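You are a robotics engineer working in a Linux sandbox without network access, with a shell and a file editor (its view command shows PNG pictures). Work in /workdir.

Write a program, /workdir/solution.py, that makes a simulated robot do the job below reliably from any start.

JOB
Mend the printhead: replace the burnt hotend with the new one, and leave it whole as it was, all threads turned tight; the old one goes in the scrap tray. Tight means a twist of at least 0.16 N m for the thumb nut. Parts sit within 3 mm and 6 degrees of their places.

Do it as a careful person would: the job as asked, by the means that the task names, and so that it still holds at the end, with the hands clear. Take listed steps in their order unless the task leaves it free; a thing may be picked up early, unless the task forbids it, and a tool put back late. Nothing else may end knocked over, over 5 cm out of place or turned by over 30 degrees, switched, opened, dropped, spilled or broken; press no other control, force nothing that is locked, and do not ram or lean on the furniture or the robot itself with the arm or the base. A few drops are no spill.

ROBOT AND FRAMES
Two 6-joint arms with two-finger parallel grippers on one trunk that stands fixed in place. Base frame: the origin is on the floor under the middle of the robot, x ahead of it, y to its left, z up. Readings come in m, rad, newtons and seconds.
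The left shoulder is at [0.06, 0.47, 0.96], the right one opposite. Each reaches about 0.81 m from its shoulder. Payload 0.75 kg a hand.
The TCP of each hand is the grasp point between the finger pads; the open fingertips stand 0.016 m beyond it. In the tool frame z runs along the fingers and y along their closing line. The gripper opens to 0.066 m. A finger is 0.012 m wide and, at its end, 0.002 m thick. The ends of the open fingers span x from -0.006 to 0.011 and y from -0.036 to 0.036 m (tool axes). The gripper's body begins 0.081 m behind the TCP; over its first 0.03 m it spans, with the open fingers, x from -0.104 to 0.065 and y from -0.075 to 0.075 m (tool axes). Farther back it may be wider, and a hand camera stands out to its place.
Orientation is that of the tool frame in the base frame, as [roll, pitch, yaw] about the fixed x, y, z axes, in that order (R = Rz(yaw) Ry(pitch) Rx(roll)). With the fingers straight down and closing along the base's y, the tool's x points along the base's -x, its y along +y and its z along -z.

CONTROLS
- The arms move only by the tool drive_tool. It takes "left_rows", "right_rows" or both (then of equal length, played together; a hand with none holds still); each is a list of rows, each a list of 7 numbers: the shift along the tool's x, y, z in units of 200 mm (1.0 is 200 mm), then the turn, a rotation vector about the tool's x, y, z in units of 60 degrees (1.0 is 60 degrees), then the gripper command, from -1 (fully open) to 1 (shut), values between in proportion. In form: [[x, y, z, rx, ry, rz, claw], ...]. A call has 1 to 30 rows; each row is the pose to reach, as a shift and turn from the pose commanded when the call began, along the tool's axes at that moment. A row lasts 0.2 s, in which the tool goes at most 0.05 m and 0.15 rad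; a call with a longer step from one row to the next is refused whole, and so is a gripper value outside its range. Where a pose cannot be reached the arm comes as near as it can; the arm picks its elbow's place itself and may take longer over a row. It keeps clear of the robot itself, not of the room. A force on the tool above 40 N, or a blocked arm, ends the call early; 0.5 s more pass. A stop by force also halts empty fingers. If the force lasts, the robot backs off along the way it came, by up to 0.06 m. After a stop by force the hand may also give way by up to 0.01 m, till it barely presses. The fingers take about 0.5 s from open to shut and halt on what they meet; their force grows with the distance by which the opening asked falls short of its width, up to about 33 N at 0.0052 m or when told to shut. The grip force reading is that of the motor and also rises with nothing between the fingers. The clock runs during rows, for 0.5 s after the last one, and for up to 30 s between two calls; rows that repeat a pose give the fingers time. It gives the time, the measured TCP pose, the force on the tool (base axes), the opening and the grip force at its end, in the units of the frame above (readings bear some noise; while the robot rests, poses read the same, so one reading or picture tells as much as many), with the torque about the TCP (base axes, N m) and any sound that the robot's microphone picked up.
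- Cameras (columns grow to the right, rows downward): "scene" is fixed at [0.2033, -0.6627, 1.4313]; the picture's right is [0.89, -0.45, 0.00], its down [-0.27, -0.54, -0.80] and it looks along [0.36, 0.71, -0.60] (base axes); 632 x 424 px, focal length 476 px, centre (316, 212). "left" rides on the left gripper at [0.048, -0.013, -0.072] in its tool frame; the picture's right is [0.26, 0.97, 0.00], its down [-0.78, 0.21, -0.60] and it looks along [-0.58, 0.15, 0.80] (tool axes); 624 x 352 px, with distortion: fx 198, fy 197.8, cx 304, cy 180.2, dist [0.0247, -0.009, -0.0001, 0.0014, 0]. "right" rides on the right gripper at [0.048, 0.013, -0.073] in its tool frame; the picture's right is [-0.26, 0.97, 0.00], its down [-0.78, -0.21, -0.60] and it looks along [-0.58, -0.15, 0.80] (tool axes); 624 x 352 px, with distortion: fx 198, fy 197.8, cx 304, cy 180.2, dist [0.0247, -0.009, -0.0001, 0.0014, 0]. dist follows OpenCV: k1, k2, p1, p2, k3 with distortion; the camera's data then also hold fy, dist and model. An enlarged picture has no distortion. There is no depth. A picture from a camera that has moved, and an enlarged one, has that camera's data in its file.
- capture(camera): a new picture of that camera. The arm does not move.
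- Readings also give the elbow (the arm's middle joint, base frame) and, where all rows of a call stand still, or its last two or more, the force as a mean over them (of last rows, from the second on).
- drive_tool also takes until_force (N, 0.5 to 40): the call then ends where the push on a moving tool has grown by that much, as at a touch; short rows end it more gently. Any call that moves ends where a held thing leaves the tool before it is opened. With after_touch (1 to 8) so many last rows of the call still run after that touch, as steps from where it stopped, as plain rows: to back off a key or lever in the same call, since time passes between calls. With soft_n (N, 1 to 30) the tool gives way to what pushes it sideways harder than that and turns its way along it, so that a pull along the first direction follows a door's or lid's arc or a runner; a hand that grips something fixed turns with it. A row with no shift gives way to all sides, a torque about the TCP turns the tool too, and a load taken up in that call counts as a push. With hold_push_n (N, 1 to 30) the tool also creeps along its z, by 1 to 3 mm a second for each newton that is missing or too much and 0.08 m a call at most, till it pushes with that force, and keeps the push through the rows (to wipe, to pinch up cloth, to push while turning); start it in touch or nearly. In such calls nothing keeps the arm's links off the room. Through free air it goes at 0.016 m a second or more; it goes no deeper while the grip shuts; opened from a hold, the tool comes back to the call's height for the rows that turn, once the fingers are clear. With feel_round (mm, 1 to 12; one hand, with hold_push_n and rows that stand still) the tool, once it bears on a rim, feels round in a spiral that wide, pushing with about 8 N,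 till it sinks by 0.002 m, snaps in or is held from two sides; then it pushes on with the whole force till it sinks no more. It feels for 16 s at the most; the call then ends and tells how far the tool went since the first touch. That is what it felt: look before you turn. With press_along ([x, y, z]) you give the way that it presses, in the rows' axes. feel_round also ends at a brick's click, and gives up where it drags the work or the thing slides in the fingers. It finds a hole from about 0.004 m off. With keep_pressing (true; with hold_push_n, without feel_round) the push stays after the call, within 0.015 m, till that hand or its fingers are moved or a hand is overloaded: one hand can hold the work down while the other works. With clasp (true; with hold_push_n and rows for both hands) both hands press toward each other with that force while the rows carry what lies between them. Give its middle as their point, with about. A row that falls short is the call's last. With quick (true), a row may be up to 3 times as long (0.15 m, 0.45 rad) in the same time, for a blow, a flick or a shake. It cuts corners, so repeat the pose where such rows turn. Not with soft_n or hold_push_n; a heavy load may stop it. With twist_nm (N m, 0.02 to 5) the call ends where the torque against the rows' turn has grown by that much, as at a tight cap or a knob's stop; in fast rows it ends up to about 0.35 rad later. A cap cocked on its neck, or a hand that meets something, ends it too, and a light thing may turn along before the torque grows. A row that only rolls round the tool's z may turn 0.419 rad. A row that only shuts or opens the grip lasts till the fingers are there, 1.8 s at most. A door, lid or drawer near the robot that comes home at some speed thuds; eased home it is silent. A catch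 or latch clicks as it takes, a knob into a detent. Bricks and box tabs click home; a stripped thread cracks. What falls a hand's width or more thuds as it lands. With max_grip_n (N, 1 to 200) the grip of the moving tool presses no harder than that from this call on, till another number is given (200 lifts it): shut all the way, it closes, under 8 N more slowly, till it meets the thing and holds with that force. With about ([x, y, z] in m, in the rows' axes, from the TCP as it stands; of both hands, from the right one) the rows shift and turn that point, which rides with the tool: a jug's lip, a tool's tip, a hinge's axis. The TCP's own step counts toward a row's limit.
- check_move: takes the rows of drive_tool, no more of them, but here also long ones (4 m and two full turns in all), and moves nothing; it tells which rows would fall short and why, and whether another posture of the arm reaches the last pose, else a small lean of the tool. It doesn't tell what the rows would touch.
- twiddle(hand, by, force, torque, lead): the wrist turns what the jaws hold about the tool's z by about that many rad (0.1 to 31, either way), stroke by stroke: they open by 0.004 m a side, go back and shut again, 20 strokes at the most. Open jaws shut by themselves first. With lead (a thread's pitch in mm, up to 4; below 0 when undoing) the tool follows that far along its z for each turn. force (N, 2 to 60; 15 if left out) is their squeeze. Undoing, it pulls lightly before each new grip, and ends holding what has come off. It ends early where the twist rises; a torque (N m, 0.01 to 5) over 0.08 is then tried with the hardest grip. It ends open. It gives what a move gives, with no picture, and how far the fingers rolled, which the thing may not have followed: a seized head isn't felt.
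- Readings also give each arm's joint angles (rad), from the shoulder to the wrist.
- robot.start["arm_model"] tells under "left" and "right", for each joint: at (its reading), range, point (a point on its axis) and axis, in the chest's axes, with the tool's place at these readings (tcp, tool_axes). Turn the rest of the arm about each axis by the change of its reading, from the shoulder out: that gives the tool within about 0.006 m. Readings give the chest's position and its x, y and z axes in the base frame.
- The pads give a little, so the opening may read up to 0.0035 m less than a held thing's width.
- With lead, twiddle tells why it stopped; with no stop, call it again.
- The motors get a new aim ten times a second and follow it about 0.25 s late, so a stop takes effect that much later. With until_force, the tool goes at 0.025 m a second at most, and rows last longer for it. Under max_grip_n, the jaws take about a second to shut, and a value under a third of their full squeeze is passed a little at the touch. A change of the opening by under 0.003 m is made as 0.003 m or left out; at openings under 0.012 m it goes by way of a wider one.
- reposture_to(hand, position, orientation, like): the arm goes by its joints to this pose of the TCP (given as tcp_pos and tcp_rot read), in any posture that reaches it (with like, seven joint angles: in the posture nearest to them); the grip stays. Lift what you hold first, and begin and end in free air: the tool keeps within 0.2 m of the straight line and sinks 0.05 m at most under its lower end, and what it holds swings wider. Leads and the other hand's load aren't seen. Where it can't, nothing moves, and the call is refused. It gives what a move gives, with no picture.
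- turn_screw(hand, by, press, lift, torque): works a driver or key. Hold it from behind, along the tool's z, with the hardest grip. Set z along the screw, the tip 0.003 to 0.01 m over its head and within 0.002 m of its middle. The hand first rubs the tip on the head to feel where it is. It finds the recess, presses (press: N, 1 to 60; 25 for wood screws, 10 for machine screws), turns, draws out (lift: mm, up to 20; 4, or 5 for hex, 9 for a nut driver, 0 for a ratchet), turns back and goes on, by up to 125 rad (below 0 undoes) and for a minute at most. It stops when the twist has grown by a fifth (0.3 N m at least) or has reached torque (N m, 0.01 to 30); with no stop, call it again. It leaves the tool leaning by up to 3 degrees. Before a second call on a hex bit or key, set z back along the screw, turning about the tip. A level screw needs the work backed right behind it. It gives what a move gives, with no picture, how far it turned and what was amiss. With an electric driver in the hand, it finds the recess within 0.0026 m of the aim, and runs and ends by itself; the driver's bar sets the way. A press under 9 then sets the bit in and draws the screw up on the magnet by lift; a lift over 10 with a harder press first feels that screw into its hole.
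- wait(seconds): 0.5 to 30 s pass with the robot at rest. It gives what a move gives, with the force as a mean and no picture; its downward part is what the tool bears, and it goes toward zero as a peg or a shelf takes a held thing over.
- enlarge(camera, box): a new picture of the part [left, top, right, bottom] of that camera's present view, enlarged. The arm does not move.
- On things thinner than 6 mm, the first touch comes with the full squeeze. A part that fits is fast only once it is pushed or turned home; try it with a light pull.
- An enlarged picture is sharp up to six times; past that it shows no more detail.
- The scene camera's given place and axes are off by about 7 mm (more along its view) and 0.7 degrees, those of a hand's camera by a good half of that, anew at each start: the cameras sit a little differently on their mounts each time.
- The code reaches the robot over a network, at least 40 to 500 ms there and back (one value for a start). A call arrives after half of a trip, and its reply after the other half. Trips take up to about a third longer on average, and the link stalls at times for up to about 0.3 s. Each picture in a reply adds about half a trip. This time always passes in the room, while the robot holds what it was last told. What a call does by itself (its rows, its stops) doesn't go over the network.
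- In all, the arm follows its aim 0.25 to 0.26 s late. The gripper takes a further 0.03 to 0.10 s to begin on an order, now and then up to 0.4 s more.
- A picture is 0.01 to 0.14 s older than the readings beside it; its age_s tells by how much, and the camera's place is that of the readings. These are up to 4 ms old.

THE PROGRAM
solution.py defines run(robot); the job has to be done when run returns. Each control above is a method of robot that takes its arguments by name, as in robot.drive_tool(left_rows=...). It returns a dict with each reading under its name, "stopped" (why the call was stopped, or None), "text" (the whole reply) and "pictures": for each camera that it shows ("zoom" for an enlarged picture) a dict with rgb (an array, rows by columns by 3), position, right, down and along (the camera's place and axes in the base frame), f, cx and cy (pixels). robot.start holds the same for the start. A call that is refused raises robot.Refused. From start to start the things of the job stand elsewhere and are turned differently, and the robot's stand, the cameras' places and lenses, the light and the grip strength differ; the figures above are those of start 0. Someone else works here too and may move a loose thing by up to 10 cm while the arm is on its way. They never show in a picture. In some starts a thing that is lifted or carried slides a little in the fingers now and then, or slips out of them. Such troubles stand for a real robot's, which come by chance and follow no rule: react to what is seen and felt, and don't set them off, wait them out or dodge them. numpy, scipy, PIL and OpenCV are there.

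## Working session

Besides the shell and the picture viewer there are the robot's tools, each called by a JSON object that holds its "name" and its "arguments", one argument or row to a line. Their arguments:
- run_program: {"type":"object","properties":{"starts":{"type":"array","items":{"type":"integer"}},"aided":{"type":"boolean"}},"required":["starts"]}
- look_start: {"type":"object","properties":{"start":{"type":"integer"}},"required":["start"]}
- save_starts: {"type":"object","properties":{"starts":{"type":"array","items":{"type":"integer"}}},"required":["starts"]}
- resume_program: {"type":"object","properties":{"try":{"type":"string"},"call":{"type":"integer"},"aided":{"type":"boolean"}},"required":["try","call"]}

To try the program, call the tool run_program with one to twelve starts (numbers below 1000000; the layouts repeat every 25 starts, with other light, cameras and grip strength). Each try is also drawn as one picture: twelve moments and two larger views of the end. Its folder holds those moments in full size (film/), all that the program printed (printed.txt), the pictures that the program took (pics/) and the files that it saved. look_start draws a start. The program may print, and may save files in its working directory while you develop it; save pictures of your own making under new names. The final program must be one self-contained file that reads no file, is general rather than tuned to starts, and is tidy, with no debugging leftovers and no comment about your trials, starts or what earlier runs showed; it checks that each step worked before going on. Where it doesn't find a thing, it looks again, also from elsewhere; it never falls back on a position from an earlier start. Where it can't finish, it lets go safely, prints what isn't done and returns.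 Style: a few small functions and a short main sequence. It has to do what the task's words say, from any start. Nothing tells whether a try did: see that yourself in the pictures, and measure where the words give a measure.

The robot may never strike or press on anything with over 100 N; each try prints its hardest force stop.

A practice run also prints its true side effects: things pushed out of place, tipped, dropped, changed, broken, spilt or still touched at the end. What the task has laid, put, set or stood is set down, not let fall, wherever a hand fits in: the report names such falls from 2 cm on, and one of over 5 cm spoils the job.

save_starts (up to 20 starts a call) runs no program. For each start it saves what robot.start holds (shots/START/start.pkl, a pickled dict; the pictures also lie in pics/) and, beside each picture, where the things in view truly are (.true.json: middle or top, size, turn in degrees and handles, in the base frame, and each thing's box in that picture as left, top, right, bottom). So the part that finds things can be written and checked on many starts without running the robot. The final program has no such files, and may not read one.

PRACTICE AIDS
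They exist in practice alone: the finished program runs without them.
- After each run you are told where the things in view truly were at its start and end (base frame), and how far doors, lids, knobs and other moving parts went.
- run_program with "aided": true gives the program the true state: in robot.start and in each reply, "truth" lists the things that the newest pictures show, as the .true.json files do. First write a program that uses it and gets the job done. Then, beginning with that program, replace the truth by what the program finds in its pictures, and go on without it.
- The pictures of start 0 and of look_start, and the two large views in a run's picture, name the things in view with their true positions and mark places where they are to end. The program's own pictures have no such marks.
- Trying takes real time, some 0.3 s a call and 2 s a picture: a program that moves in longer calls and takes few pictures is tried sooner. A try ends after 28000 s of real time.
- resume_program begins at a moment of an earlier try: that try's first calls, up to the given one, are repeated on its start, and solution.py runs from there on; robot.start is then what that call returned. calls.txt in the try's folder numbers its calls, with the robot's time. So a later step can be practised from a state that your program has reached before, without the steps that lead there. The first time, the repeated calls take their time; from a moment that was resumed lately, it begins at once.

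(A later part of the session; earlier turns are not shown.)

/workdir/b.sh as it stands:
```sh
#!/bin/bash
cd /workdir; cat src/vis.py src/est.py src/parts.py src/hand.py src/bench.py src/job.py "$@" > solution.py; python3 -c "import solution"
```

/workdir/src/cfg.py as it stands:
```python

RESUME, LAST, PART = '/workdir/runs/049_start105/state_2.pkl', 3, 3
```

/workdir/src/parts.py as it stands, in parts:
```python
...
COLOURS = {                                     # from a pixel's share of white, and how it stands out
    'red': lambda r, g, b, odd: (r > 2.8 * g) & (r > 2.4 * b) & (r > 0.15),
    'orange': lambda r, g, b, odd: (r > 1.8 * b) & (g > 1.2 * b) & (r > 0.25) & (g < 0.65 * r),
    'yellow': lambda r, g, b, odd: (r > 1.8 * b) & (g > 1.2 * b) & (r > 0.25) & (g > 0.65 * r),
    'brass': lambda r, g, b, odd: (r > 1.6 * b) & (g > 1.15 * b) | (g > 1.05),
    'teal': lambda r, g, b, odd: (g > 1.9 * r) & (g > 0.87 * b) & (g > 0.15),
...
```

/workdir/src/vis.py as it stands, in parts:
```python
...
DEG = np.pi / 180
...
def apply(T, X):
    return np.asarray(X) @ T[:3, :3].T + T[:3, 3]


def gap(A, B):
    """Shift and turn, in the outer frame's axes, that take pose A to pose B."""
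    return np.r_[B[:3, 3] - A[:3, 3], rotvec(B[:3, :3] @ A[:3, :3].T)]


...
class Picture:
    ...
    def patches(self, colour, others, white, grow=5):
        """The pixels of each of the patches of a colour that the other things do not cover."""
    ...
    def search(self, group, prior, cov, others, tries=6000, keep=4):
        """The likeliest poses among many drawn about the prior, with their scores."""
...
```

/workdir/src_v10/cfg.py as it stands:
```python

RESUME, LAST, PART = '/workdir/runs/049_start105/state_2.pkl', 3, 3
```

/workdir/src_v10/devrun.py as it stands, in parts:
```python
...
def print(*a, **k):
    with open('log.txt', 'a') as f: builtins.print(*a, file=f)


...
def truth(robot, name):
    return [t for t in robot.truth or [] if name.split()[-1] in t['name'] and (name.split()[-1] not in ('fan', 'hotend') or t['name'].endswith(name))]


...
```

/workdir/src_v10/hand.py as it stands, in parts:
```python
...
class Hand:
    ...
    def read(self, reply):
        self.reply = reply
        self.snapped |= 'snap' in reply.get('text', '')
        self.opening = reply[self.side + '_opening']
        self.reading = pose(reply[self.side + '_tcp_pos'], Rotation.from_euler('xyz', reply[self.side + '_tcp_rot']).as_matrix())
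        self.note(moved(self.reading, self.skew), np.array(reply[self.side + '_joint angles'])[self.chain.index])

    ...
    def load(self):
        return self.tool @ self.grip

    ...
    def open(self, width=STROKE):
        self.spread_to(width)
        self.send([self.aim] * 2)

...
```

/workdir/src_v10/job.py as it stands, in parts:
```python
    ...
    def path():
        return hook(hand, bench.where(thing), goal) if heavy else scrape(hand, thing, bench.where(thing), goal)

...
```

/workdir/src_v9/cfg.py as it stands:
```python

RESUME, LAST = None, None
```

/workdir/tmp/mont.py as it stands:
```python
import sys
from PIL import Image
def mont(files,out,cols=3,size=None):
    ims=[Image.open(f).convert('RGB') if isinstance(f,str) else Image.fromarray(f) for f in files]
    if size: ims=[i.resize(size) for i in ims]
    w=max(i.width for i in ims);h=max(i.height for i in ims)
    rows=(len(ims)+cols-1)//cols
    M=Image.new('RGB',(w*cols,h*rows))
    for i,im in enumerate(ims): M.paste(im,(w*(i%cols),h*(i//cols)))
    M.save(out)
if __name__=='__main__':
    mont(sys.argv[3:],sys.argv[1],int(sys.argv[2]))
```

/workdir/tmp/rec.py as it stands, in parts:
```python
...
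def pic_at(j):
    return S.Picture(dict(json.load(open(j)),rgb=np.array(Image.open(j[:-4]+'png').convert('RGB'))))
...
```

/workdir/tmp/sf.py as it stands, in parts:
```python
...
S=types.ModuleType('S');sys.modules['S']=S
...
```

```bash
cd /workdir; cmp solution.py final_052.py && echo same; for s in 110 116; do echo == $s; awk '{printf "%s:%s:%s ", $1,$2,substr($4,1,1)} END{print ""}' runs/052_start$s/calls.txt | fold -w 220 | sed -n 11,23p; done; ls runs/052_start116/pics | grep zoom.png | cut -c1-3 | tr '\n' ' '
```

```text
same
== 110
7:384.9:d 198:386.6:d 199:388.2:d 200:389.9:d 201:391.3:d 202:393.3:d 203:393.4:e 204:400.2:d 205:400.4:e 206:405.3:d 207:405.4:e 208:407.9:d 209:410.0:d 210:411.1:d 211:412.7:d 212:414.6:d 213:419.0:d 214:419.1:e 215:42
3.6:d 216:423.8:e 217:426.5:d 218:428.2:d 219:430.0:d 220:430.2:e 221:435.1:d 222:435.2:e 223:437.3:d 224:448.5:d 225:448.7:e 226:451.0:d 227:451.2:e 228:453.6:d 229:455.4:d 230:457.0:d 231:458.6:d 232:460.5:d 233:462.2:
d 234:463.8:d 235:465.5:d 236:467.3:d 237:469.1:d 238:471.2:d 239:471.3:e 240:478.7:d 241:478.8:e 242:481.4:d 243:482.9:d 244:484.7:d 245:484.9:e 246:490.3:d 247:491.7:d 248:491.8:e 249:494.3:d 250:494.5:e 251:496.7:d 25
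2:498.4:d 253:500.5:d 254:502.1:d 255:503.8:d 256:505.2:d 257:507.1:d 258:507.2:e 259:512.5:d 260:512.6:e 261:512.9:e 262:516.2:d 263:516.6:e 264:516.8:e 265:518.6:d 266:520.2:d 267:521.9:d 268:523.5:d 269:525.2:d 270:52
6.8:d 271:530.9:d 272:531.0:e 273:531.2:e 274:533.2:d 275:535.3:d 276:537.4:d 277:537.6:e 278:541.1:d 279:541.3:e 280:543.3:d 281:543.4:e 282:545.2:d 283:546.8:d 284:548.7:d 285:550.4:d 286:552.0:d 287:553.3:d 288:555.1:
d 289:555.3:e 290:559.5:d 291:559.7:e 292:559.9:e 293:563.6:d 294:563.8:e 295:564.0:e 296:566.8:d 297:566.9:e 298:567.1:e 299:569.0:d 300:570.7:d 301:570.8:e 302:571.0:e 303:573.5:d 304:576.2:d 305:578.8:d 306:581.0:d 30
7:583.1:d 308:583.2:e 309:587.1:d 310:587.2:e 311:589.2:d 312:589.3:e 313:591.3:d 314:592.9:d 315:594.8:d 316:596.5:d 317:598.2:d 318:600.1:d 319:600.2:e 320:604.3:d 321:604.4:e 322:604.6:e 323:606.8:d 324:606.9:e 325:60
7.1:e 326:608.9:d 327:609.0:e 328:609.2:e 329:612.5:d 330:613.5:d 331:615.6:d 332:615.8:e 333:619.1:d 334:619.3:e 335:621.2:d 336:621.4:e 337:623.1:d 338:625.0:d 339:626.7:d 340:628.5:d 341:630.4:d 342:630.7:e 343:635.3:
d 344:635.5:e 345:635.7:e 346:637.6:d 347:639.3:d 348:639.5:e 349:639.7:e 350:642.5:d 351:644.6:d 352:646.5:d 353:646.6:e 354:650.0:d 355:650.1:e 356:652.1:d 357:652.3:e 358:654.2:d 359:655.5:d 360:657.4:d 361:657.5:e 36
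2:661.5:d 363:661.6:e 364:661.9:e 365:663.7:d 366:665.3:d 367:667.0:d 368:668.6:d 369:670.3:d 370:672.0:d 371:673.7:d 372:675.3:d 373:679.5:d 374:679.7:e 375:679.9:e 376:681.8:d 377:683.6:d 378:685.2:d 379:686.9:d 380:68
8.5:d 381:690.2:d 382:694.2:d 383:694.4:e 384:694.6:e 385:696.8:d 386:698.9:d 387:700.8:d 388:701.0:e 389:704.3:d 390:704.5:e 391:706.8:d 392:706.9:e 393:709.2:d 394:710.7:d 395:712.6:d 396:712.7:e 397:717.2:d 398:717.3:
e 399:717.5:e 400:719.4:d 401:721.0:d 402:722.7:d 403:724.4:d 404:728.4:d 405:728.6:e 406:728.8:e 407:730.6:d 408:732.3:d 409:733.9:d 410:734.0:e 411:734.3:e 412:736.1:d 413:738.2:d 414:740.1:d 415:740.3:e 416:742.3:d 41
7:742.5:e 418:744.5:d 419:744.7:e 420:746.9:d 421:748.5:d 422:750.2:d 423:751.8:d 424:752.0:e 425:758.6:d 426:762.9:d 427:763.1:e 428:764.9:d 429:766.6:d 430:771.1:d 431:775.7:d 432:775.9:e 433:777.8:d 434:779.4:d 435:78
== 116
93.6:d 198:395.7:d 199:395.9:e 200:399.0:d 201:399.2:e 202:401.7:d 203:401.9:e 204:404.0:d 205:405.7:d 206:407.4:d 207:408.7:d 208:410.8:d 209:411.0:e 210:411.4:e 211:418.5:d 212:418.7:e 213:421.0:d 214:422.9:d 215:424.0
:d 216:425.2:d 217:429.1:d 218:429.3:e 219:431.7:d 220:433.0:d 221:435.0:d 222:435.2:e 223:440.2:d 224:444.5:d 225:444.6:e 226:445.2:e 227:454.1:d 228:456.9:d 229:457.1:e 230:457.8:e 231:466.7:d 232:466.9:e 233:469.0:d 2
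34:469.2:e 235:471.1:d 236:472.8:d 237:474.8:d 238:476.5:d 239:478.2:d 240:479.9:d 241:481.4:d 242:483.3:d 243:483.5:e 244:485.7:d 245:485.9:e 246:488.3:d 247:489.6:d 248:491.5:d 249:491.7:e 250:493.1:d 251:495.9:d 252:4
97.2:d 253:498.3:d 254:499.4:d 255:503.6:d 256:508.0:d 257:508.2:e 258:508.7:e 259:517.9:d 260:520.7:d 261:520.9:e 262:521.5:e 263:530.6:d 264:530.8:e 265:532.9:d 266:533.1:e 267:535.0:d 268:536.7:d 269:538.4:d 270:540.3
:d 271:542.0:d 272:543.5:d 273:545.4:d 274:545.6:e 275:547.7:d 276:547.9:e 277:550.3:d 278:551.6:d 279:553.5:d 280:553.7:e 281:555.1:d 282:557.9:d 283:559.2:d 284:560.3:d 285:561.4:d 286:565.6:d 287:569.8:d 288:570.0:e 2
89:570.5:e 290:579.4:d 291:582.2:d 292:582.4:e 293:583.0:e 294:592.0:d 295:592.3:e 296:594.4:d 297:594.5:e 298:596.9:d 299:598.5:d 300:600.2:d 301:602.1:d 302:603.8:d 303:605.6:d 304:607.3:d 305:608.8:d 306:610.7:d 307:6
10.9:e 308:612.9:d 309:613.2:e 310:615.6:d 311:616.9:d 312:618.8:d 313:619.0:e 314:620.4:d 315:623.1:d 316:624.5:d 317:625.5:d 318:626.6:d 319:630.9:d 320:635.4:d 321:635.6:e 322:636.1:e 323:645.1:d 324:647.9:d 325:648.1
:e 326:648.7:e 327:658.2:d 328:658.4:e 329:660.9:d 330:661.1:e 331:663.4:d 332:665.5:d 333:667.2:d 334:668.9:d 335:670.5:d 336:672.4:d 337:672.6:e 338:674.7:d 339:674.9:e 340:677.3:d 341:678.7:d 342:680.6:d 343:680.7:e 3
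44:682.0:d 345:684.7:d 346:686.0:d 347:687.1:d 348:688.2:d 349:692.4:d 350:696.9:d 351:697.0:e 352:697.6:e 353:707.0:d 354:709.8:d 355:710.0:e 356:710.6:e 357:720.0:d 358:720.2:e 359:722.7:d 360:723.0:e 361:725.4:d 362:7
27.1:d 363:728.8:d 364:730.7:d 365:732.5:d 366:734.2:d 367:735.8:d 368:737.7:d 369:737.9:e 370:740.0:d 371:740.2:e 372:742.6:d 373:743.7:d 374:745.6:d 375:745.8:e 376:747.2:d 377:749.9:d 378:751.2:d 379:752.3:d 380:753.4
:d 381:757.6:d 382:761.9:d 383:762.0:e 384:762.5:e 385:771.4:d 386:774.2:d 387:774.4:e 388:775.0:e 389:784.4:d 390:784.6:e 391:787.1:d 392:787.3:e 393:789.7:d 394:791.6:d 395:793.3:d 396:794.8:d 397:796.7:d 398:796.9:e 3
99:799.1:d 400:799.3:e 401:801.8:d 402:803.1:d 403:805.0:d 404:805.2:e 405:807.1:d 406:809.8:d 407:811.1:d 408:812.2:d 409:813.3:d 410:817.5:d 411:819.3:d 
003 005 006 009 012 016 018 019 022 025 029 030 031 034 036 044 050 056 064 068 072 076 082 083 086 090 093 095 100 103 110 117 121 127 133 142 144 146 150 153 155 162 163 166 170 172 175 184 185 188 192 194 196 206 207 209 214 216 218 228 229 231 235 237 239 246 247 249 256 260 263 264 268 269 271 273 283 285 289 298 299 302 303 306 308 316 318 322 331 332 335 336 339 341 351 353 357 366 367 370 371 374 376 383 385 389 398 399 402 403 405 407 417 419 423 431 432 436 437 439 441 447 449 453 
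```

View /workdir/runs/052_start116/film.png

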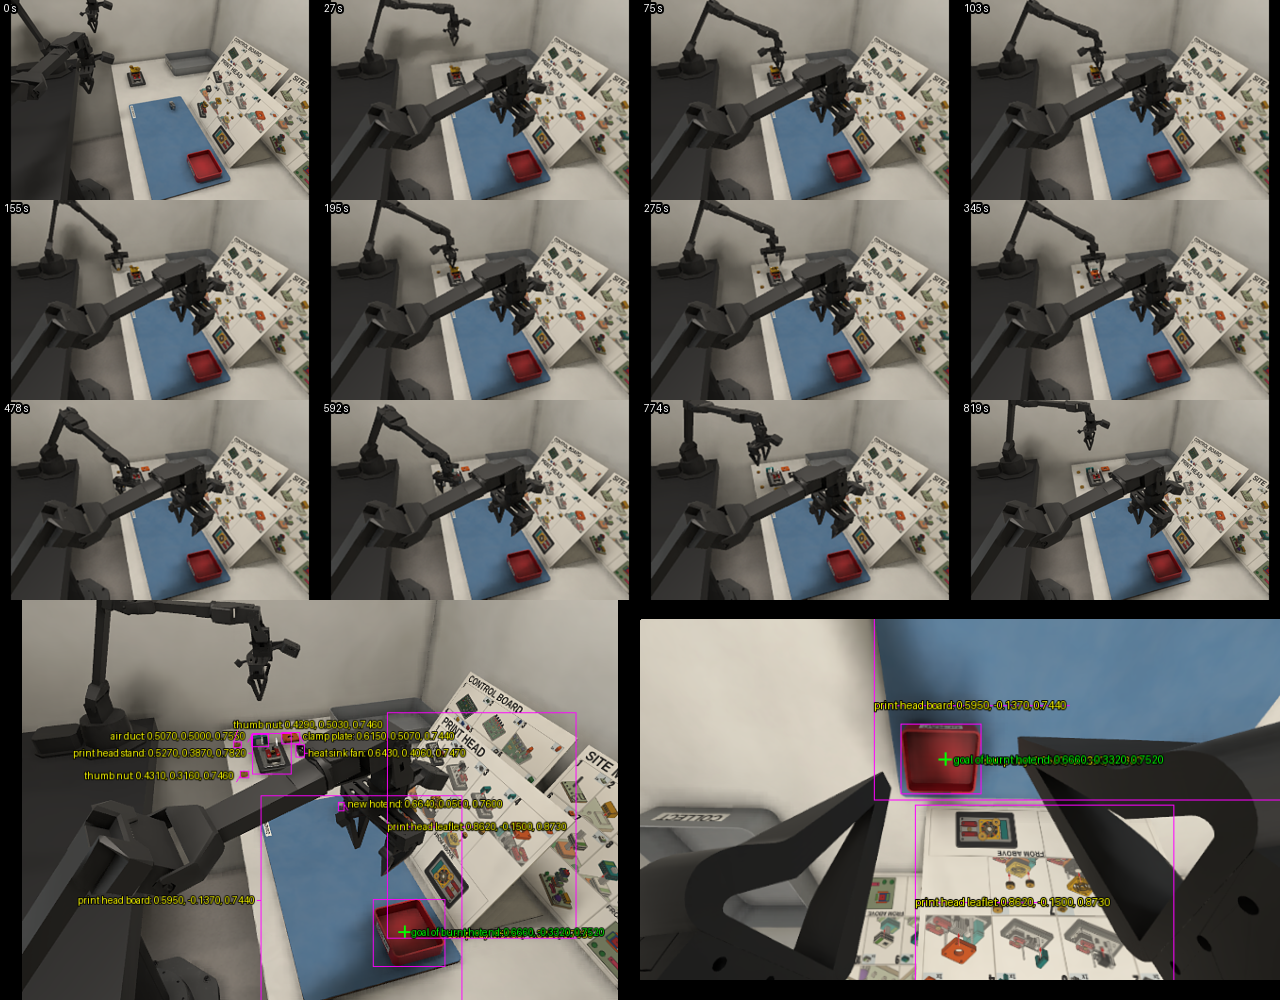

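```bash
cd /workdir; python3 - <<'E'
import sys,glob,json; sys.path.insert(0,'tmp')
from mont import mont
from PIL import Image, ImageDraw
import numpy as np
ims=[]
for s,a,b in ((116,205,231),(110,200,222)):
    d=f'runs/052_start{s}'
    calls=[int(l.split()[0]) for l in open(d+'/calls.txt') if 'enlarge' in l]
    js=sorted(glob.glob(d+'/pics/*_zoom.json'),key=lambda s:int(s.split('/')[-1].split('_')[0]))
    sel=[(c,j) for c,j in zip(calls,js) if a<=c<=b][:9]
    for c,j in sel:
        im=Image.open(j[:-4]+'png').convert('RGB').resize((468,264)); ImageDraw.Draw(im).text((4,4),f'{s} call {c}',fill=(255,0,0)); ims.append(np.array(im)); print(s,c,np.round(json.load(open(j))['position'],3))
mont(ims,'tmp/a.png',4)
E
```

```text
116 209 [0.548 0.36  0.893]
116 210 [0.548 0.36  0.893]
116 212 [0.48  0.02  0.871]
116 218 [0.444 0.136 0.868]
116 222 [0.444 0.136 0.876]
116 225 [0.341 0.002 0.997]
116 226 [0.341 0.002 0.997]
116 229 [0.396 0.21  1.058]
116 230 [0.396 0.21  1.058]
110 203 [ 0.416 -0.005  0.842]
110 205 [ 0.546 -0.368  1.022]
110 207 [ 0.633 -0.265  0.86 ]
110 214 [ 0.546 -0.367  1.028]
110 216 [ 0.634 -0.266  0.87 ]
110 220 [ 0.636 -0.266  0.872]
110 222 [ 0.546 -0.366  1.025]
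```

View /workdir/tmp/a.png

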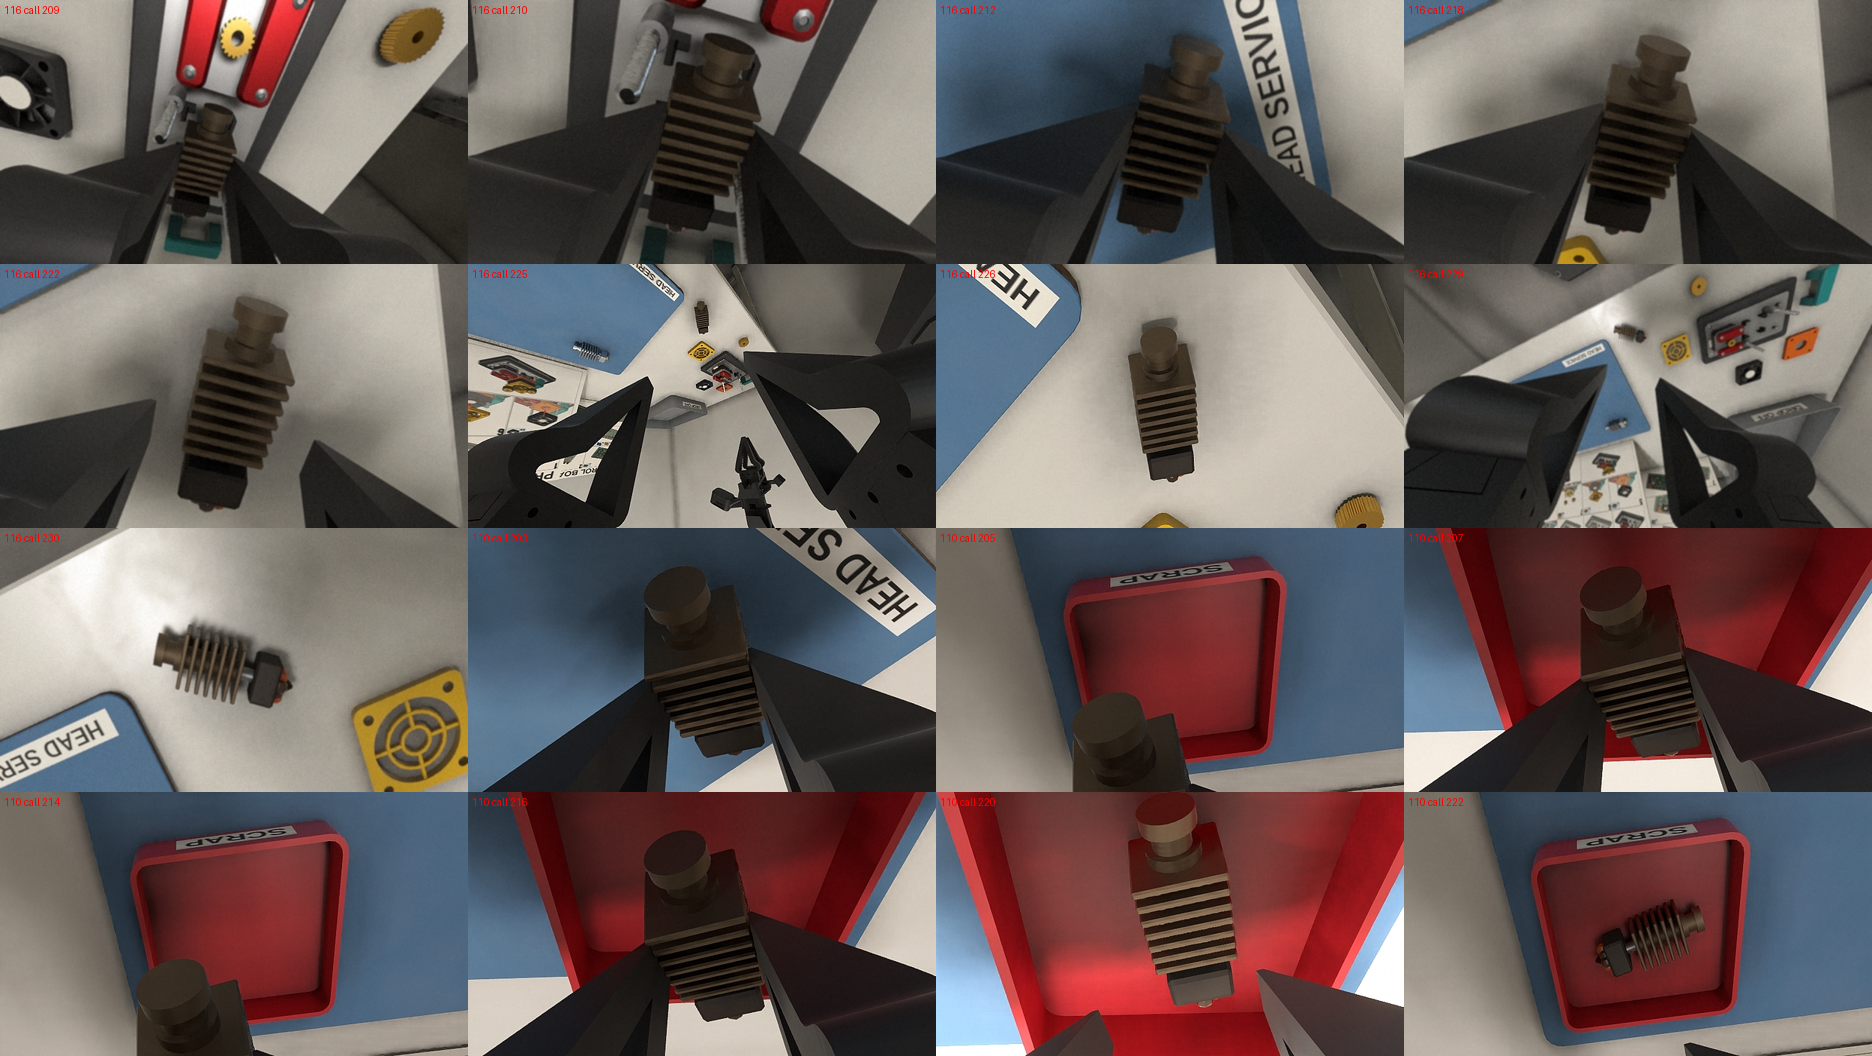

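```bash
cd /workdir/tmp; cat > matchk.py <<'E'
from rec import *
ims=[]
for s in sys.argv[1:]:
    d=glob.glob(f'/workdir/runs/{s}')[0]
    js=sorted(glob.glob(d+'/pics/*_zoom.json'),key=lambda s:int(s.split('/')[-1].split('_')[0]))[:16]
    for j in js:
        if json.load(open(j))['f']>205: continue
        p=pic_at(j); blue=max(p.patches(S.COLOURS['blue'],[],p.white),key=len,default=[])
        t=p.tone/p.white; m=(t[...,2]>1.15*t[...,0])&(t[...,2]>0.15)
        print(s,j[-13:],len(blue),p.white,np.round(p.given[:3,3],2),'mat',np.median(t[m],0) if m.any() else None, m.sum())
        im=p.rgb.copy()
        if len(blue): im[blue[:,1],blue[:,0],1]=255
        ims.append(im)
mont(ims,'/workdir/tmp/a.png',3)
E
OMP_NUM_THREADS=1 python3 matchk.py 052_start116 052_start110 052_start112
```

```text
052_start116 005_zoom.json 45791 [205.48 196.81 182.  ] [ 0.54 -0.32  1.06] mat [0.41 0.58 0.77] 50191
052_start116 018_zoom.json 10204 [210.05 203.67 192.08] [0.47 0.37 1.05] mat [0.41 0.57 0.75] 11624
052_start116 029_zoom.json 29094 [204.5  197.96 185.37] [0.46 0.15 1.04] mat [0.41 0.57 0.76] 33166
052_start110 005_zoom.json 51378 [200.25 189.04 175.66] [ 0.54 -0.32  1.05] mat [0.4  0.56 0.75] 54135
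052_start110 017_zoom.json 19001 [173.1  168.28 157.66] [0.47 0.37 1.05] mat [0.41 0.58 0.78] 20147
052_start110 028_zoom.json 30481 [169.21 164.21 153.5 ] [0.46 0.15 1.04] mat [0.4  0.57 0.76] 32276
052_start112 005_zoom.json 44433 [200.62 209.31 200.9 ] [ 0.54 -0.32  1.05] mat [0.35 0.49 0.65] 49170
052_start112 017_zoom.json 20133 [180.56 183.19 173.31] [0.47 0.37 1.05] mat [0.4  0.57 0.76] 23179
052_start112 023_zoom.json 10781 [174.89 177.48 167.77] [0.38 0.41 1.06] mat [0.42 0.59 0.78] 13077
052_start112 034_zoom.json 35050 [193.71 198.55 188.6 ] [0.46 0.15 1.04] mat [0.37 0.52 0.68] 38264
```

View /workdir/tmp/a.png

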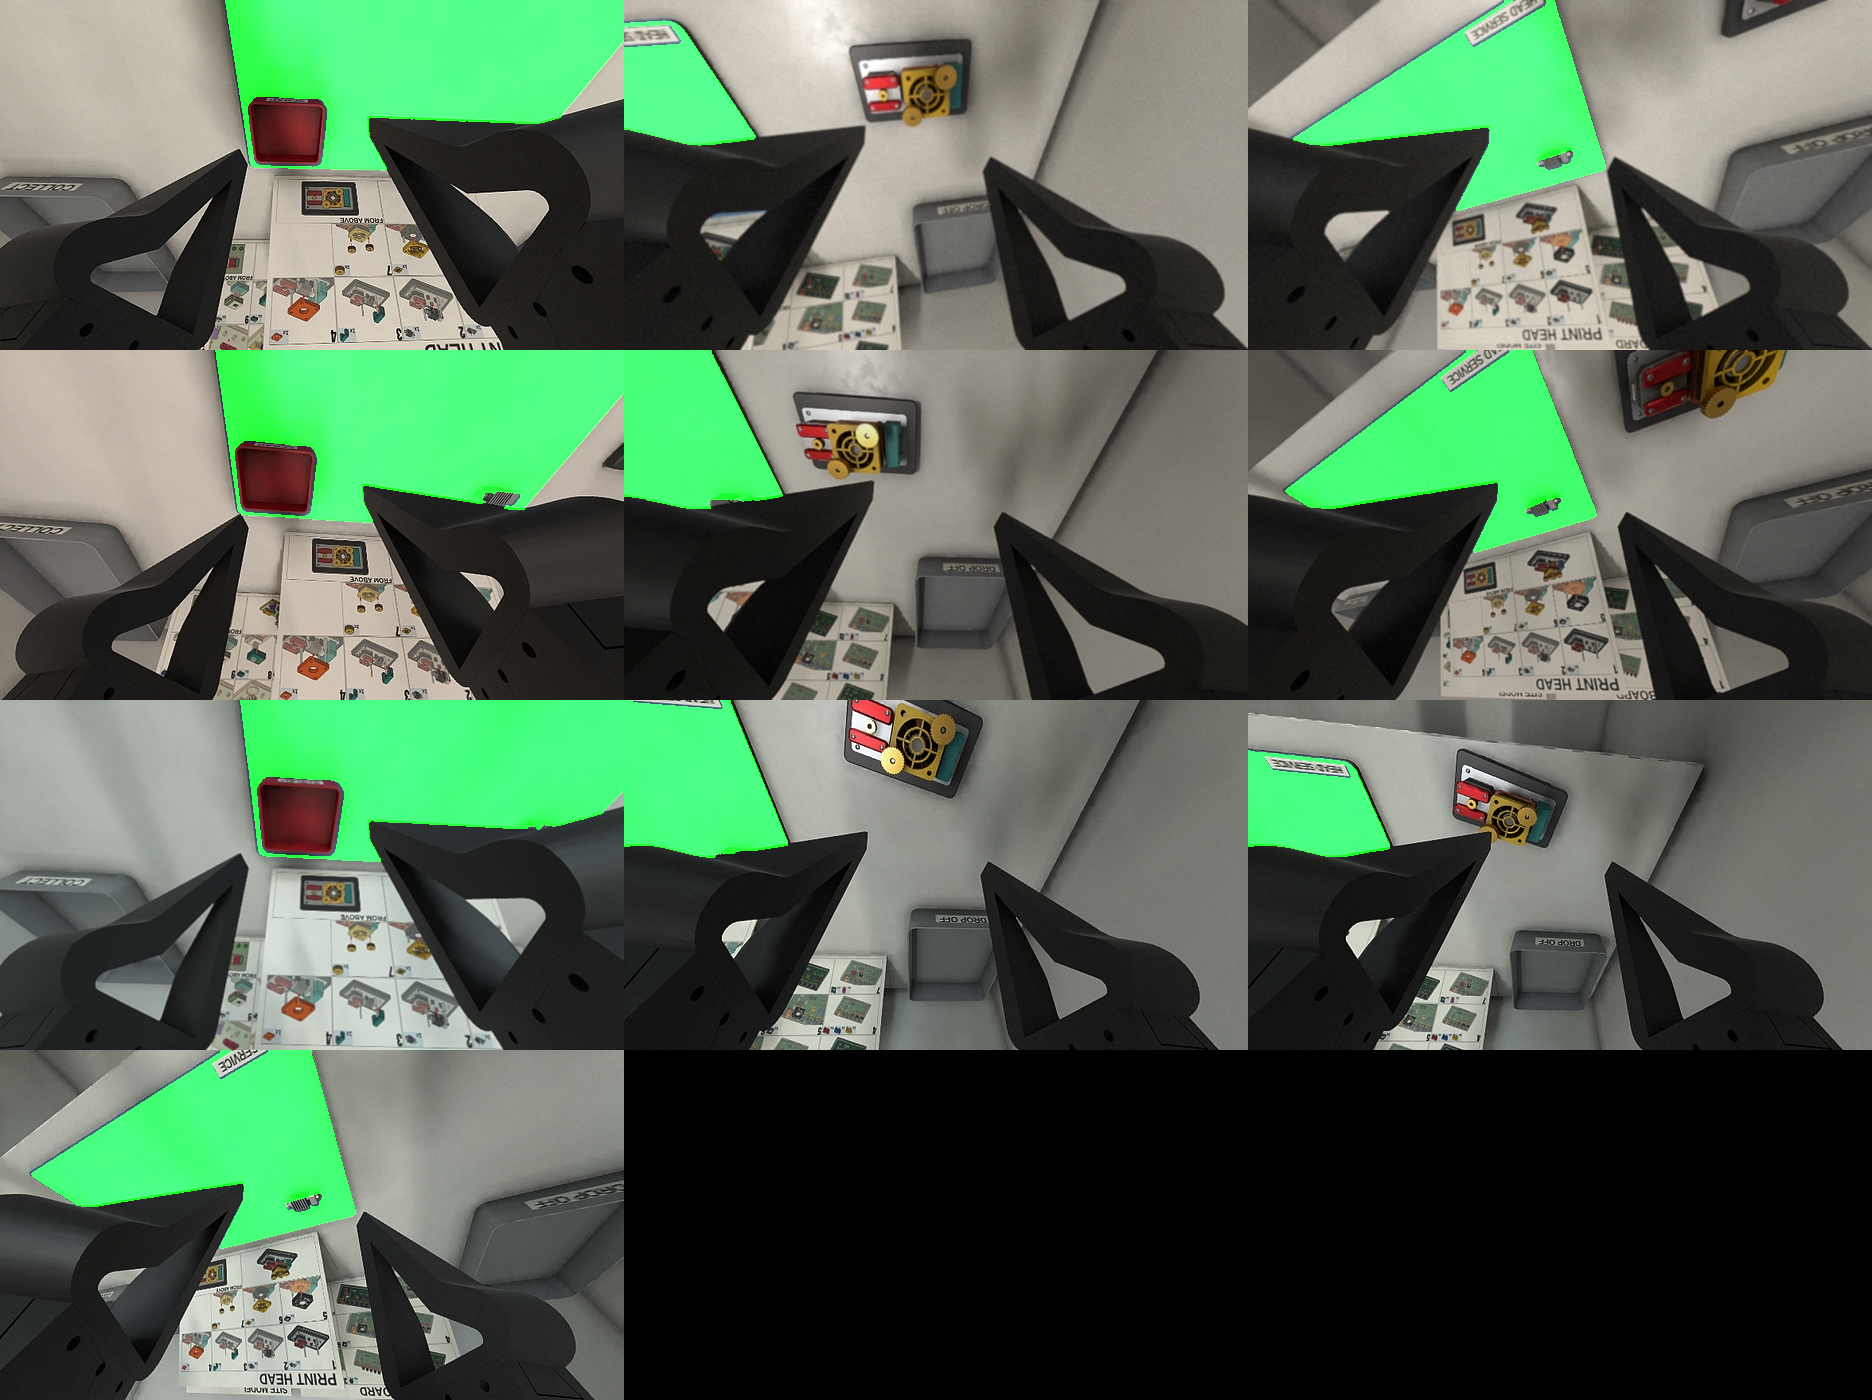

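```bash
cd /workdir; python3 - <<'E'
import glob,re,pickle,numpy as np,collections
R=collections.defaultdict(list)
for d in sorted(glob.glob('runs/0[34]*'))+sorted(glob.glob('runs/05*')):
    try: log=open(d+'/log.txt').read(); mv=open(d+'/moves.txt').read().split('\n'); L={l[0]:l for l in pickle.load(open(d+'/log.pkl','rb'))}
    except Exception: continue
    M=[(int(l.split()[0]),l) for l in mv if l]
    for m in re.finditer(r'> set_down call (\d+) t=\S+ (\w+)\s*\n(?:.*\n)*?  load (\d+) ([a-z ]+) ',log):
        c=int(m[3]); nxt=[(n,l) for n,l in M if n>c][:1]; prev=[(n,l) for n,l in M if n<c][-1:]
        if nxt and nxt[0][1].split()[3]=='0' and nxt[0][0]==c+1:
            z=lambda l: float(re.search(r'mm \[(.*?)\]',l)[1].split()[2])
            R[m[2],m[4]].append((z(nxt[0][1])-1.5,z(prev[0][1]),L[c+1][3][m[2]+'_wrist_force'][2],d[5:],c))
for k,v in R.items():
    a=np.array([x[:3] for x in v]); print(k,len(v),'above T',np.percentile(a[:,0],[0,10,50,90,100]).round(1),'hover err',np.percentile(a[:,1],[0,10,50,90,100]).round(1),'Fz',np.percentile(a[:,2],[0,10,50,90,100]).round(1))
    for x in sorted(v)[-3:]: print('     ',x)
E
cat > src/x19.py <<'E'


_sd = set_down
def set_down(bench, hand, T):
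    mv = hand.move
    def m(*a, **k):
        mv(*a, **k)
        if hand.held:
            tr = truth(hand.robot, hand.held.name)
            print('    sd', hand.robot.n, 'load-T', gap(T, hand.load) * [1e3, 1e3, 1e3, 1 / DEG, 1 / DEG, 1 / DEG], 'T', T[:3, 3] * 1e3, 'mid', apply(hand.load, (0, 0, hand.held.height / 2)) * 1e3, [t.get('centre') for t in tr], 'F', hand.reply[hand.side + '_wrist_force'], 'err', hand.error * 1e3)
    hand.move = m
    try: _sd(bench, hand, T)
    finally: del hand.move
E
echo -e "\nRESUME, LAST = None, 9" > src/cfg.py; ./b.sh src/devrun.py src/x19.py src/cfg.py
```

```text
('left', 'new hotend') 46 above T [-1.3 -0.2  0.5  1.2  2. ] hover err [-5.9 -1.4  1.   3.5  5.6] Fz [-2.9 -1.6  0.1  1.3  5.2]
      (1.5, 4.4, 0.8, '041_start37', 219)
      (1.7999999999999998, 1.2, 1.1, '045_start47', 511)
      (2.0, 5.6, -0.7, '040_start31', 226)
('left', 'fan guard') 54 above T [-2.5 -0.7  0.1  1.4 13.6] hover err [-3.5 -2.2  0.3  2.2 14.6] Fz [-1.7 -1.   0.4  2.6  5.5]
      (1.7999999999999998, 3.4, 0.3, '036_start7', 201)
      (2.0, 3.0, -0.6, '040_start27', 119)
      (13.6, 14.6, 5.1, '040_start27', 113)
('left', 'fan') 52 above T [-0.9 -0.6  0.   0.4  1.1] hover err [-5.2 -2.   0.2  2.4  5.6] Fz [-2.1 -1.1  1.   3.3  4.3]
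      (0.6000000000000001, 0.8, -1.5, '046_start57', 195)
      (0.6000000000000001, 1.2, -0.3, '041_start58', 149)
      (1.1, -0.3, -0.5, '040_start32', 142)
('left', 'thumb nut') 112 above T [-2.4 -1.1 -0.3  0.6  1.8] hover err [-4.7 -0.8  0.9  3.3  6.4] Fz [-2.9 -1.9 -0.8  1.2  6.7]
      (1.4, 0.8, -0.9, '040_start33', 105)
      (1.4, 3.8, 1.2, '046_start60', 627)
      (1.7999999999999998, 0.4, 1.6, '050_start105', 257)
('left', 'clamp plate') 49 above T [-1.  -0.4  0.1  1.2  2. ] hover err [-4.7 -1.9  0.3  2.1  5.2] Fz [-2.9 -0.5  0.6  3.7  8.6]
      (1.7999999999999998, -0.3, 0.2, '041_start41', 144)
      (2.0, -4.7, 1.4, '045_start49', 193)
      (2.0, 5.2, 8.6, '040_start25', 160)
('left', 'air duct') 98 above T [-1.1 -0.1  0.5  1.5 14.5] hover err [-4.1 -2.7 -0.5  1.9  4.7] Fz [-3.1 -1.2  0.2  3.3 10. ]
      (2.2, -0.8, 0.8, '040_start28', 190)
      (2.9000000000000004, -2.7, 0.7, '042_start45', 608)
      (14.5, -1.2, 10.0, '039_start20', 166)
('left', 'burnt hotend') 51 above T [-3.1 -1.1  0.1  2.2  4.4] hover err [-11.   -6.7  -3.    0.2   1.7] Fz [-1.  -0.6  0.8  5.5  6.6]
      (3.0999999999999996, 0.6, -0.2, '041_start41', 177)
      (3.9000000000000004, -4.5, 0.9, '045_start42', 282)
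      (4.4, -3.2, 0.5, '041_start38', 192)
('right', 'burnt hotend') 44 above T [-6.6 -4.9 -2.2  1.9  4.5] hover err [-10.5  -5.8  -2.2   0.8   6.6] Fz [-2.  -1.5 -0.6  0.4  3.6]
      (2.5, 0.7, -1.3, '039_start8', 230)
      (2.8, -2.7, -0.3, '042_start45', 224)
      (4.5, -7.6, -0.5, '040_start33', 219)
```

{"name": "run_program", "arguments": {
  "starts": [116,110],
  "aided": true
}}

```text
start 116: the program ran to its end; ended at 500 s after 251 calls; force stops 0; side effects: none; picture: runs/053_start116/film.png
truly, at the start (base frame, m): print head stand middle [0.529, 0.385, 0.782], turned -90.0 degrees; new hotend middle [0.664, 0.05, 0.76], turned 92.0 degrees; clamp plate middle [0.529, 0.395, 0.788], turned -90.0 degrees; heat sink fan middle [0.529, 0.395, 0.799], turned -90.0 degrees; fan guard middle [0.529, 0.395, 0.811], turned -90.0 degrees; air duct middle [0.53, 0.434, 0.776], turned -90.0 degrees; thumb nut middle [0.549, 0.375, 0.821], turned -90.0 degrees; thumb nut middle [0.509, 0.415, 0.821], turned -90.0 degrees; scrap tray top [0.666, -0.332, 0.752], turned -90.0 degrees; print head board middle [0.595, -0.137, 0.744], turned -90.0 degrees
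truly, at the end (base frame, m): print head stand middle [0.527, 0.387, 0.782], turned -89.0 degrees; new hotend middle [0.664, 0.05, 0.76], turned 92.0 degrees; clamp plate middle [0.617, 0.507, 0.744], turned -89.0 degrees; heat sink fan middle [0.642, 0.405, 0.747], turned -89.0 degrees; fan guard middle [0.526, 0.261, 0.744], turned -89.0 degrees; air duct middle [0.516, 0.5, 0.755], turned -89.0 degrees; thumb nut middle [0.44, 0.503, 0.746], turned -117.0 degrees; thumb nut middle [0.431, 0.316, 0.746], turned -76.0 degrees; burnt hotend middle [0.665, -0.325, 0.764], turned 86.0 degrees; scrap tray top [0.666, -0.332, 0.752], turned -90.0 degrees; scrap tray middle [0.666, -0.332, 0.763], turned -90.0 degrees; print head board middle [0.595, -0.137, 0.744], turned -90.0 degrees; print head leaflet middle [0.862, -0.15, 0.873], turned -90.0 degrees
DONE 251 499.6

start 110: the program ran to its end; ended at 446 s after 227 calls; force stops 0; side effects: none; picture: runs/053_start110/film.png
truly, at the start (base frame, m): print head stand middle [0.533, 0.273, 0.782], turned -91.0 degrees; new hotend middle [0.643, 0.034, 0.76], turned 93.0 degrees; clamp plate middle [0.533, 0.283, 0.788], turned -91.0 degrees; heat sink fan middle [0.533, 0.283, 0.799], turned -91.0 degrees; fan guard middle [0.533, 0.283, 0.811], turned -91.0 degrees; air duct middle [0.534, 0.322, 0.776], turned -91.0 degrees; thumb nut middle [0.552, 0.263, 0.821], turned -91.0 degrees; thumb nut middle [0.513, 0.304, 0.821], turned -91.0 degrees; scrap tray top [0.652, -0.348, 0.752], turned -89.0 degrees; print head board middle [0.577, -0.155, 0.744], turned -89.0 degrees
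truly, at the end (base frame, m): print head stand middle [0.532, 0.273, 0.782], turned -91.0 degrees; new hotend middle [0.643, 0.034, 0.76], turned 93.0 degrees; clamp plate middle [0.635, 0.377, 0.744], turned -91.0 degrees; heat sink fan middle [0.451, 0.463, 0.747], turned -91.0 degrees; fan guard middle [0.524, 0.407, 0.744], turned -91.0 degrees; air duct middle [0.544, 0.468, 0.755], turned -91.0 degrees; thumb nut middle [0.44, 0.391, 0.746], turned -60.0 degrees; thumb nut middle [0.429, 0.302, 0.746], turned -65.0 degrees; burnt hotend middle [0.649, -0.349, 0.764], turned -146.0 degrees; scrap tray top [0.652, -0.348, 0.752], turned -89.0 degrees; scrap tray middle [0.652, -0.348, 0.763], turned -89.0 degrees; print head board middle [0.577, -0.155, 0.744], turned -89.0 degrees; print head leaflet middle [0.859, -0.118, 0.873], turned -89.0 degrees
DONE 227 446.2
```

```bash
cd /workdir; ./b.sh; for s in 116 110; do echo "##### $s"; sed -n '/=== 7/,$p' runs/053_start$s/log.txt | cut -c1-260 | head -50; done
```

```text
##### 116
=== 7 take_off burnt hotend
> pick_up call 198 t=398.6 left burnt hotend
  match 200 stand 0.91 [-0.38 -0.36  0.07] [-0.04  0.01 -0.  ] f=329
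  match 202 stand 0.93 [ 0.02 -0.39 -0.07] [ 0.   -0.04 -0.08] f=260
  match 210 stand 0.89 [ 0.19  0.18 -0.02] [-0.01  0.01 -0.54] f=282
  load 211 burnt hotend 0.95 [ 0.7  -0.03  0.06] [-0.21  0.    0.37] open 0.0228
> set_down call 211 t=417.4 left
    sd 212 load-T [-0.23  3.17  5.27  0.45  0.11 -0.08] T [492.45  62.45 747.7 ] mid [492.24  65.52 764.82] [[0.493, 0.065, 0.761]] F [-11.2, 10.3, -2.2] err [  30.7    -4.19    9.   -118.98  -12.61  -36.62]
  load 213 burnt hotend 0.90 [ 0.05  0.1  -0.06] [0.16 0.16 0.17] open 0.0228
    sd 214 load-T [ 2.41 -0.04  3.56  0.03 -0.31 -0.15] T [492.45  62.45 747.7 ] mid [494.8   62.4  763.11] [[0.495, 0.062, 0.76]] F [14.6, -12.7, 6.8] err [  30.7    -4.19    9.   -118.97  -12.61  -36.63]
  match 217 burnt hotend 0.92 [ 0.14 -0.17  3.96] [-0.17 -0.26  0.05] f=557
    burnt hotend at [494.15  63.01 759.57] -127.0 | true ([0.495, 0.062, 0.76], 40.0, 90)
== checkpoint 8 call 217 time 430.4 cpu 29 17:47:39
=== 8 scrap burnt hotend
  survey 220 burnt hotend [array([439.,  14., 756.]), array([487.,  56., 764.]), array([ 735., -211.,  764.]), array([ 733., -135.,  764.]), array([388.,  64., 756.]), array([372., 127., 756.]), array([461.,  56., 764.]), array([ 687., -260.,  764.]), array([3
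  match 221 burnt hotend 0.96 [-0.28 -0.42 -6.93] [-0.57  0.48 -0.04] f=907
  recognise 221 burnt hotend [487.  56. 764.] True 0 [([0.495, 0.062, 0.76], 90)]
> pick_up call 221 t=439.8 right burnt hotend
  match 223 burnt hotend 0.89 [-0.79 -1.59 -5.49] [-0.19 -0.04 -0.06] f=556
  match 225 burnt hotend 0.89 [-0.04  0.02 -0.42] [ 0.03 -0.17 -0.04] f=555
  load 238 burnt hotend 0.95 [ 0.37 -0.19  0.8 ] [ 0.05 -0.   -0.07] open 0.0228
  match 240 scrap tray 1.00 [-0.37  3.6   7.61] [ 0.24 -0.38  0.23] f=598
> set_down call 240 t=477.7 right
    sd 241 load-T [ 0.13  5.24 15.8   0.41  0.09  0.37] T [ 657.81 -327.13  752.07] mid [ 657.97 -321.97  779.72] [[0.663, -0.328, 0.786]] F [3.8, 2.4, -2.8] err [ -5.86   8.62   2.21  21.13  -7.38 -22.12]
  load 242 burnt hotend 0.95 [ 0.48  0.51 -0.79] [-0.22  0.27  0.15] open 0.0228
    sd 243 load-T [ 0.09  3.74  3.97  0.49 -0.23  0.1 ] T [ 657.81 -327.13  752.07] mid [ 657.86 -323.5   767.89] [[0.663, -0.33, 0.773]] F [-14.1, -5.1, -0.4] err [ -5.86   8.59   2.09  21.13  -7.31 -22.12]
  match 246 burnt hotend 0.87 [ 2.01  2.8  -5.74] [-0.42  0.39  9.42] f=561
  match 248 scrap tray 1.00 [1.56 1.47 7.19] [ 0.18 -0.54  0.01] f=605
    burnt hotend at [ 661.55 -322.76  763.88] 139.9 | true ([0.665, -0.325, 0.764], 86.0, 90)
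== checkpoint 9 call 249 time 496.1 cpu 35 17:48:37
##### 110
=== 7 take_off burnt hotend
> pick_up call 183 t=361.4 left burnt hotend
  match 185 stand 0.94 [-0.79  0.28 -1.1 ] [ 0.02  0.13 -0.01] f=325
  match 187 stand 0.91 [-0.05  0.14 -0.17] [ 0.02 -0.02 -0.01] f=248
  match 192 stand 0.93 [-0.11  0.27 -0.08] [-0.   -0.02  0.1 ] f=271
  load 193 burnt hotend 0.93 [-0.28 -0.05  0.21] [ 0.28 -0.39 -0.  ] open 0.0229
> set_down call 193 t=375.0 left
    sd 194 load-T [-0.27  2.05  6.23  0.54 -0.13  0.01] T [482.45  62.45 747.7 ] mid [482.15  64.39 765.78] [[0.484, 0.07, 0.768]] F [3.8, -3.2, -0.7] err [ 4.02  5.73 -9.66 -0.73 -8.66 -2.06]
  load 195 burnt hotend 0.94 [ 0.03 -0.03 -0.02] [0.07 0.04 0.  ] open 0.0229
    sd 196 load-T [ 0.58  0.74 -1.23  0.15 -0.07  0.06] T [482.45  62.45 747.7 ] mid [483.01  63.16 758.32] [[0.485, 0.068, 0.761]] F [-9.0, 8.2, -1.2] err [ 4.02  5.73 -9.66 -0.76 -8.66 -2.06]
  match 199 burnt hotend 0.88 [ 0.09 -0.27 -1.86] [ 0.17 -0.03  0.2 ] f=580
    burnt hotend at [483.32  62.68 759.54] -126.8 | true ([0.485, 0.068, 0.76], 40.0, 90)
== checkpoint 8 call 199 time 387.4 cpu 26 17:46:33
=== 8 scrap burnt hotend
  survey 202 burnt hotend [array([418.,  26., 756.]), array([374., 126., 756.]), array([477.,  63., 764.]), array([418., -22., 756.]), array([384., 111., 756.]), array([426.,  41., 764.]), array([470., 193., 756.]), array([610.,  36., 764.])]
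  match 203 burnt hotend 0.98 [ 0.11 -0.06 -6.  ] [-0.5   0.47 -0.08] f=900
  recognise 203 burnt hotend [477.  63. 764.] True 0 [([0.485, 0.068, 0.76], 90)]
> pick_up call 203 t=396.0 right burnt hotend
  match 205 burnt hotend 0.90 [-0.64 -1.53 -4.53] [-0.1   0.33 -0.02] f=606
  match 207 burnt hotend 0.90 [-0.46 -0.29 -0.36] [-0.02  0.03  0.01] f=606
  load 214 burnt hotend 0.92 [-0.3   0.07  0.14] [-0.31 -0.21 -0.19] open 0.0229
  match 216 scrap tray 1.00 [0.07 0.49 6.53] [ 0.07 -0.34  0.07] f=604
> set_down call 216 t=423.8 right
    sd 217 load-T [-2.2   2.73 18.27  0.28  0.4  -0.05] T [ 648.06 -355.62  752.05] mid [ 645.95 -352.95  782.17] [[0.646, -0.347, 0.789]] F [15.0, 0.1, -1.1] err [ -1.12  15.49  -5.96   6.35   2.41 -90.68]
  load 218 burnt hotend 0.93 [ 0.02  0.07 -0.05] [-0.05 -0.02  0.02] open 0.0229
    sd 219 load-T [-0.84  0.81 -3.38 -0.16  0.21  0.23] T [ 648.06 -355.62  752.05] mid [ 647.27 -354.77  760.52] [[0.648, -0.349, 0.767]] F [-11.6, 0.9, -0.4] err [ -1.12  15.48  -5.97   6.35   2.73 -90.68]
  match 222 burnt hotend 0.91 [ 1.01  0.68 -6.53] [-0.15  0.46 -0.15] f=601
  match 224 scrap tray 0.99 [1.39 0.78 6.1 ] [ 0.03 -0.47  0.07] f=600
    burnt hotend at [ 649.62 -354.31  763.86] -87.8 | true ([0.649, -0.349, 0.764], -146.0, 90)
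== checkpoint 9 call 225 time 442.6 cpu 32 17:47:26
```

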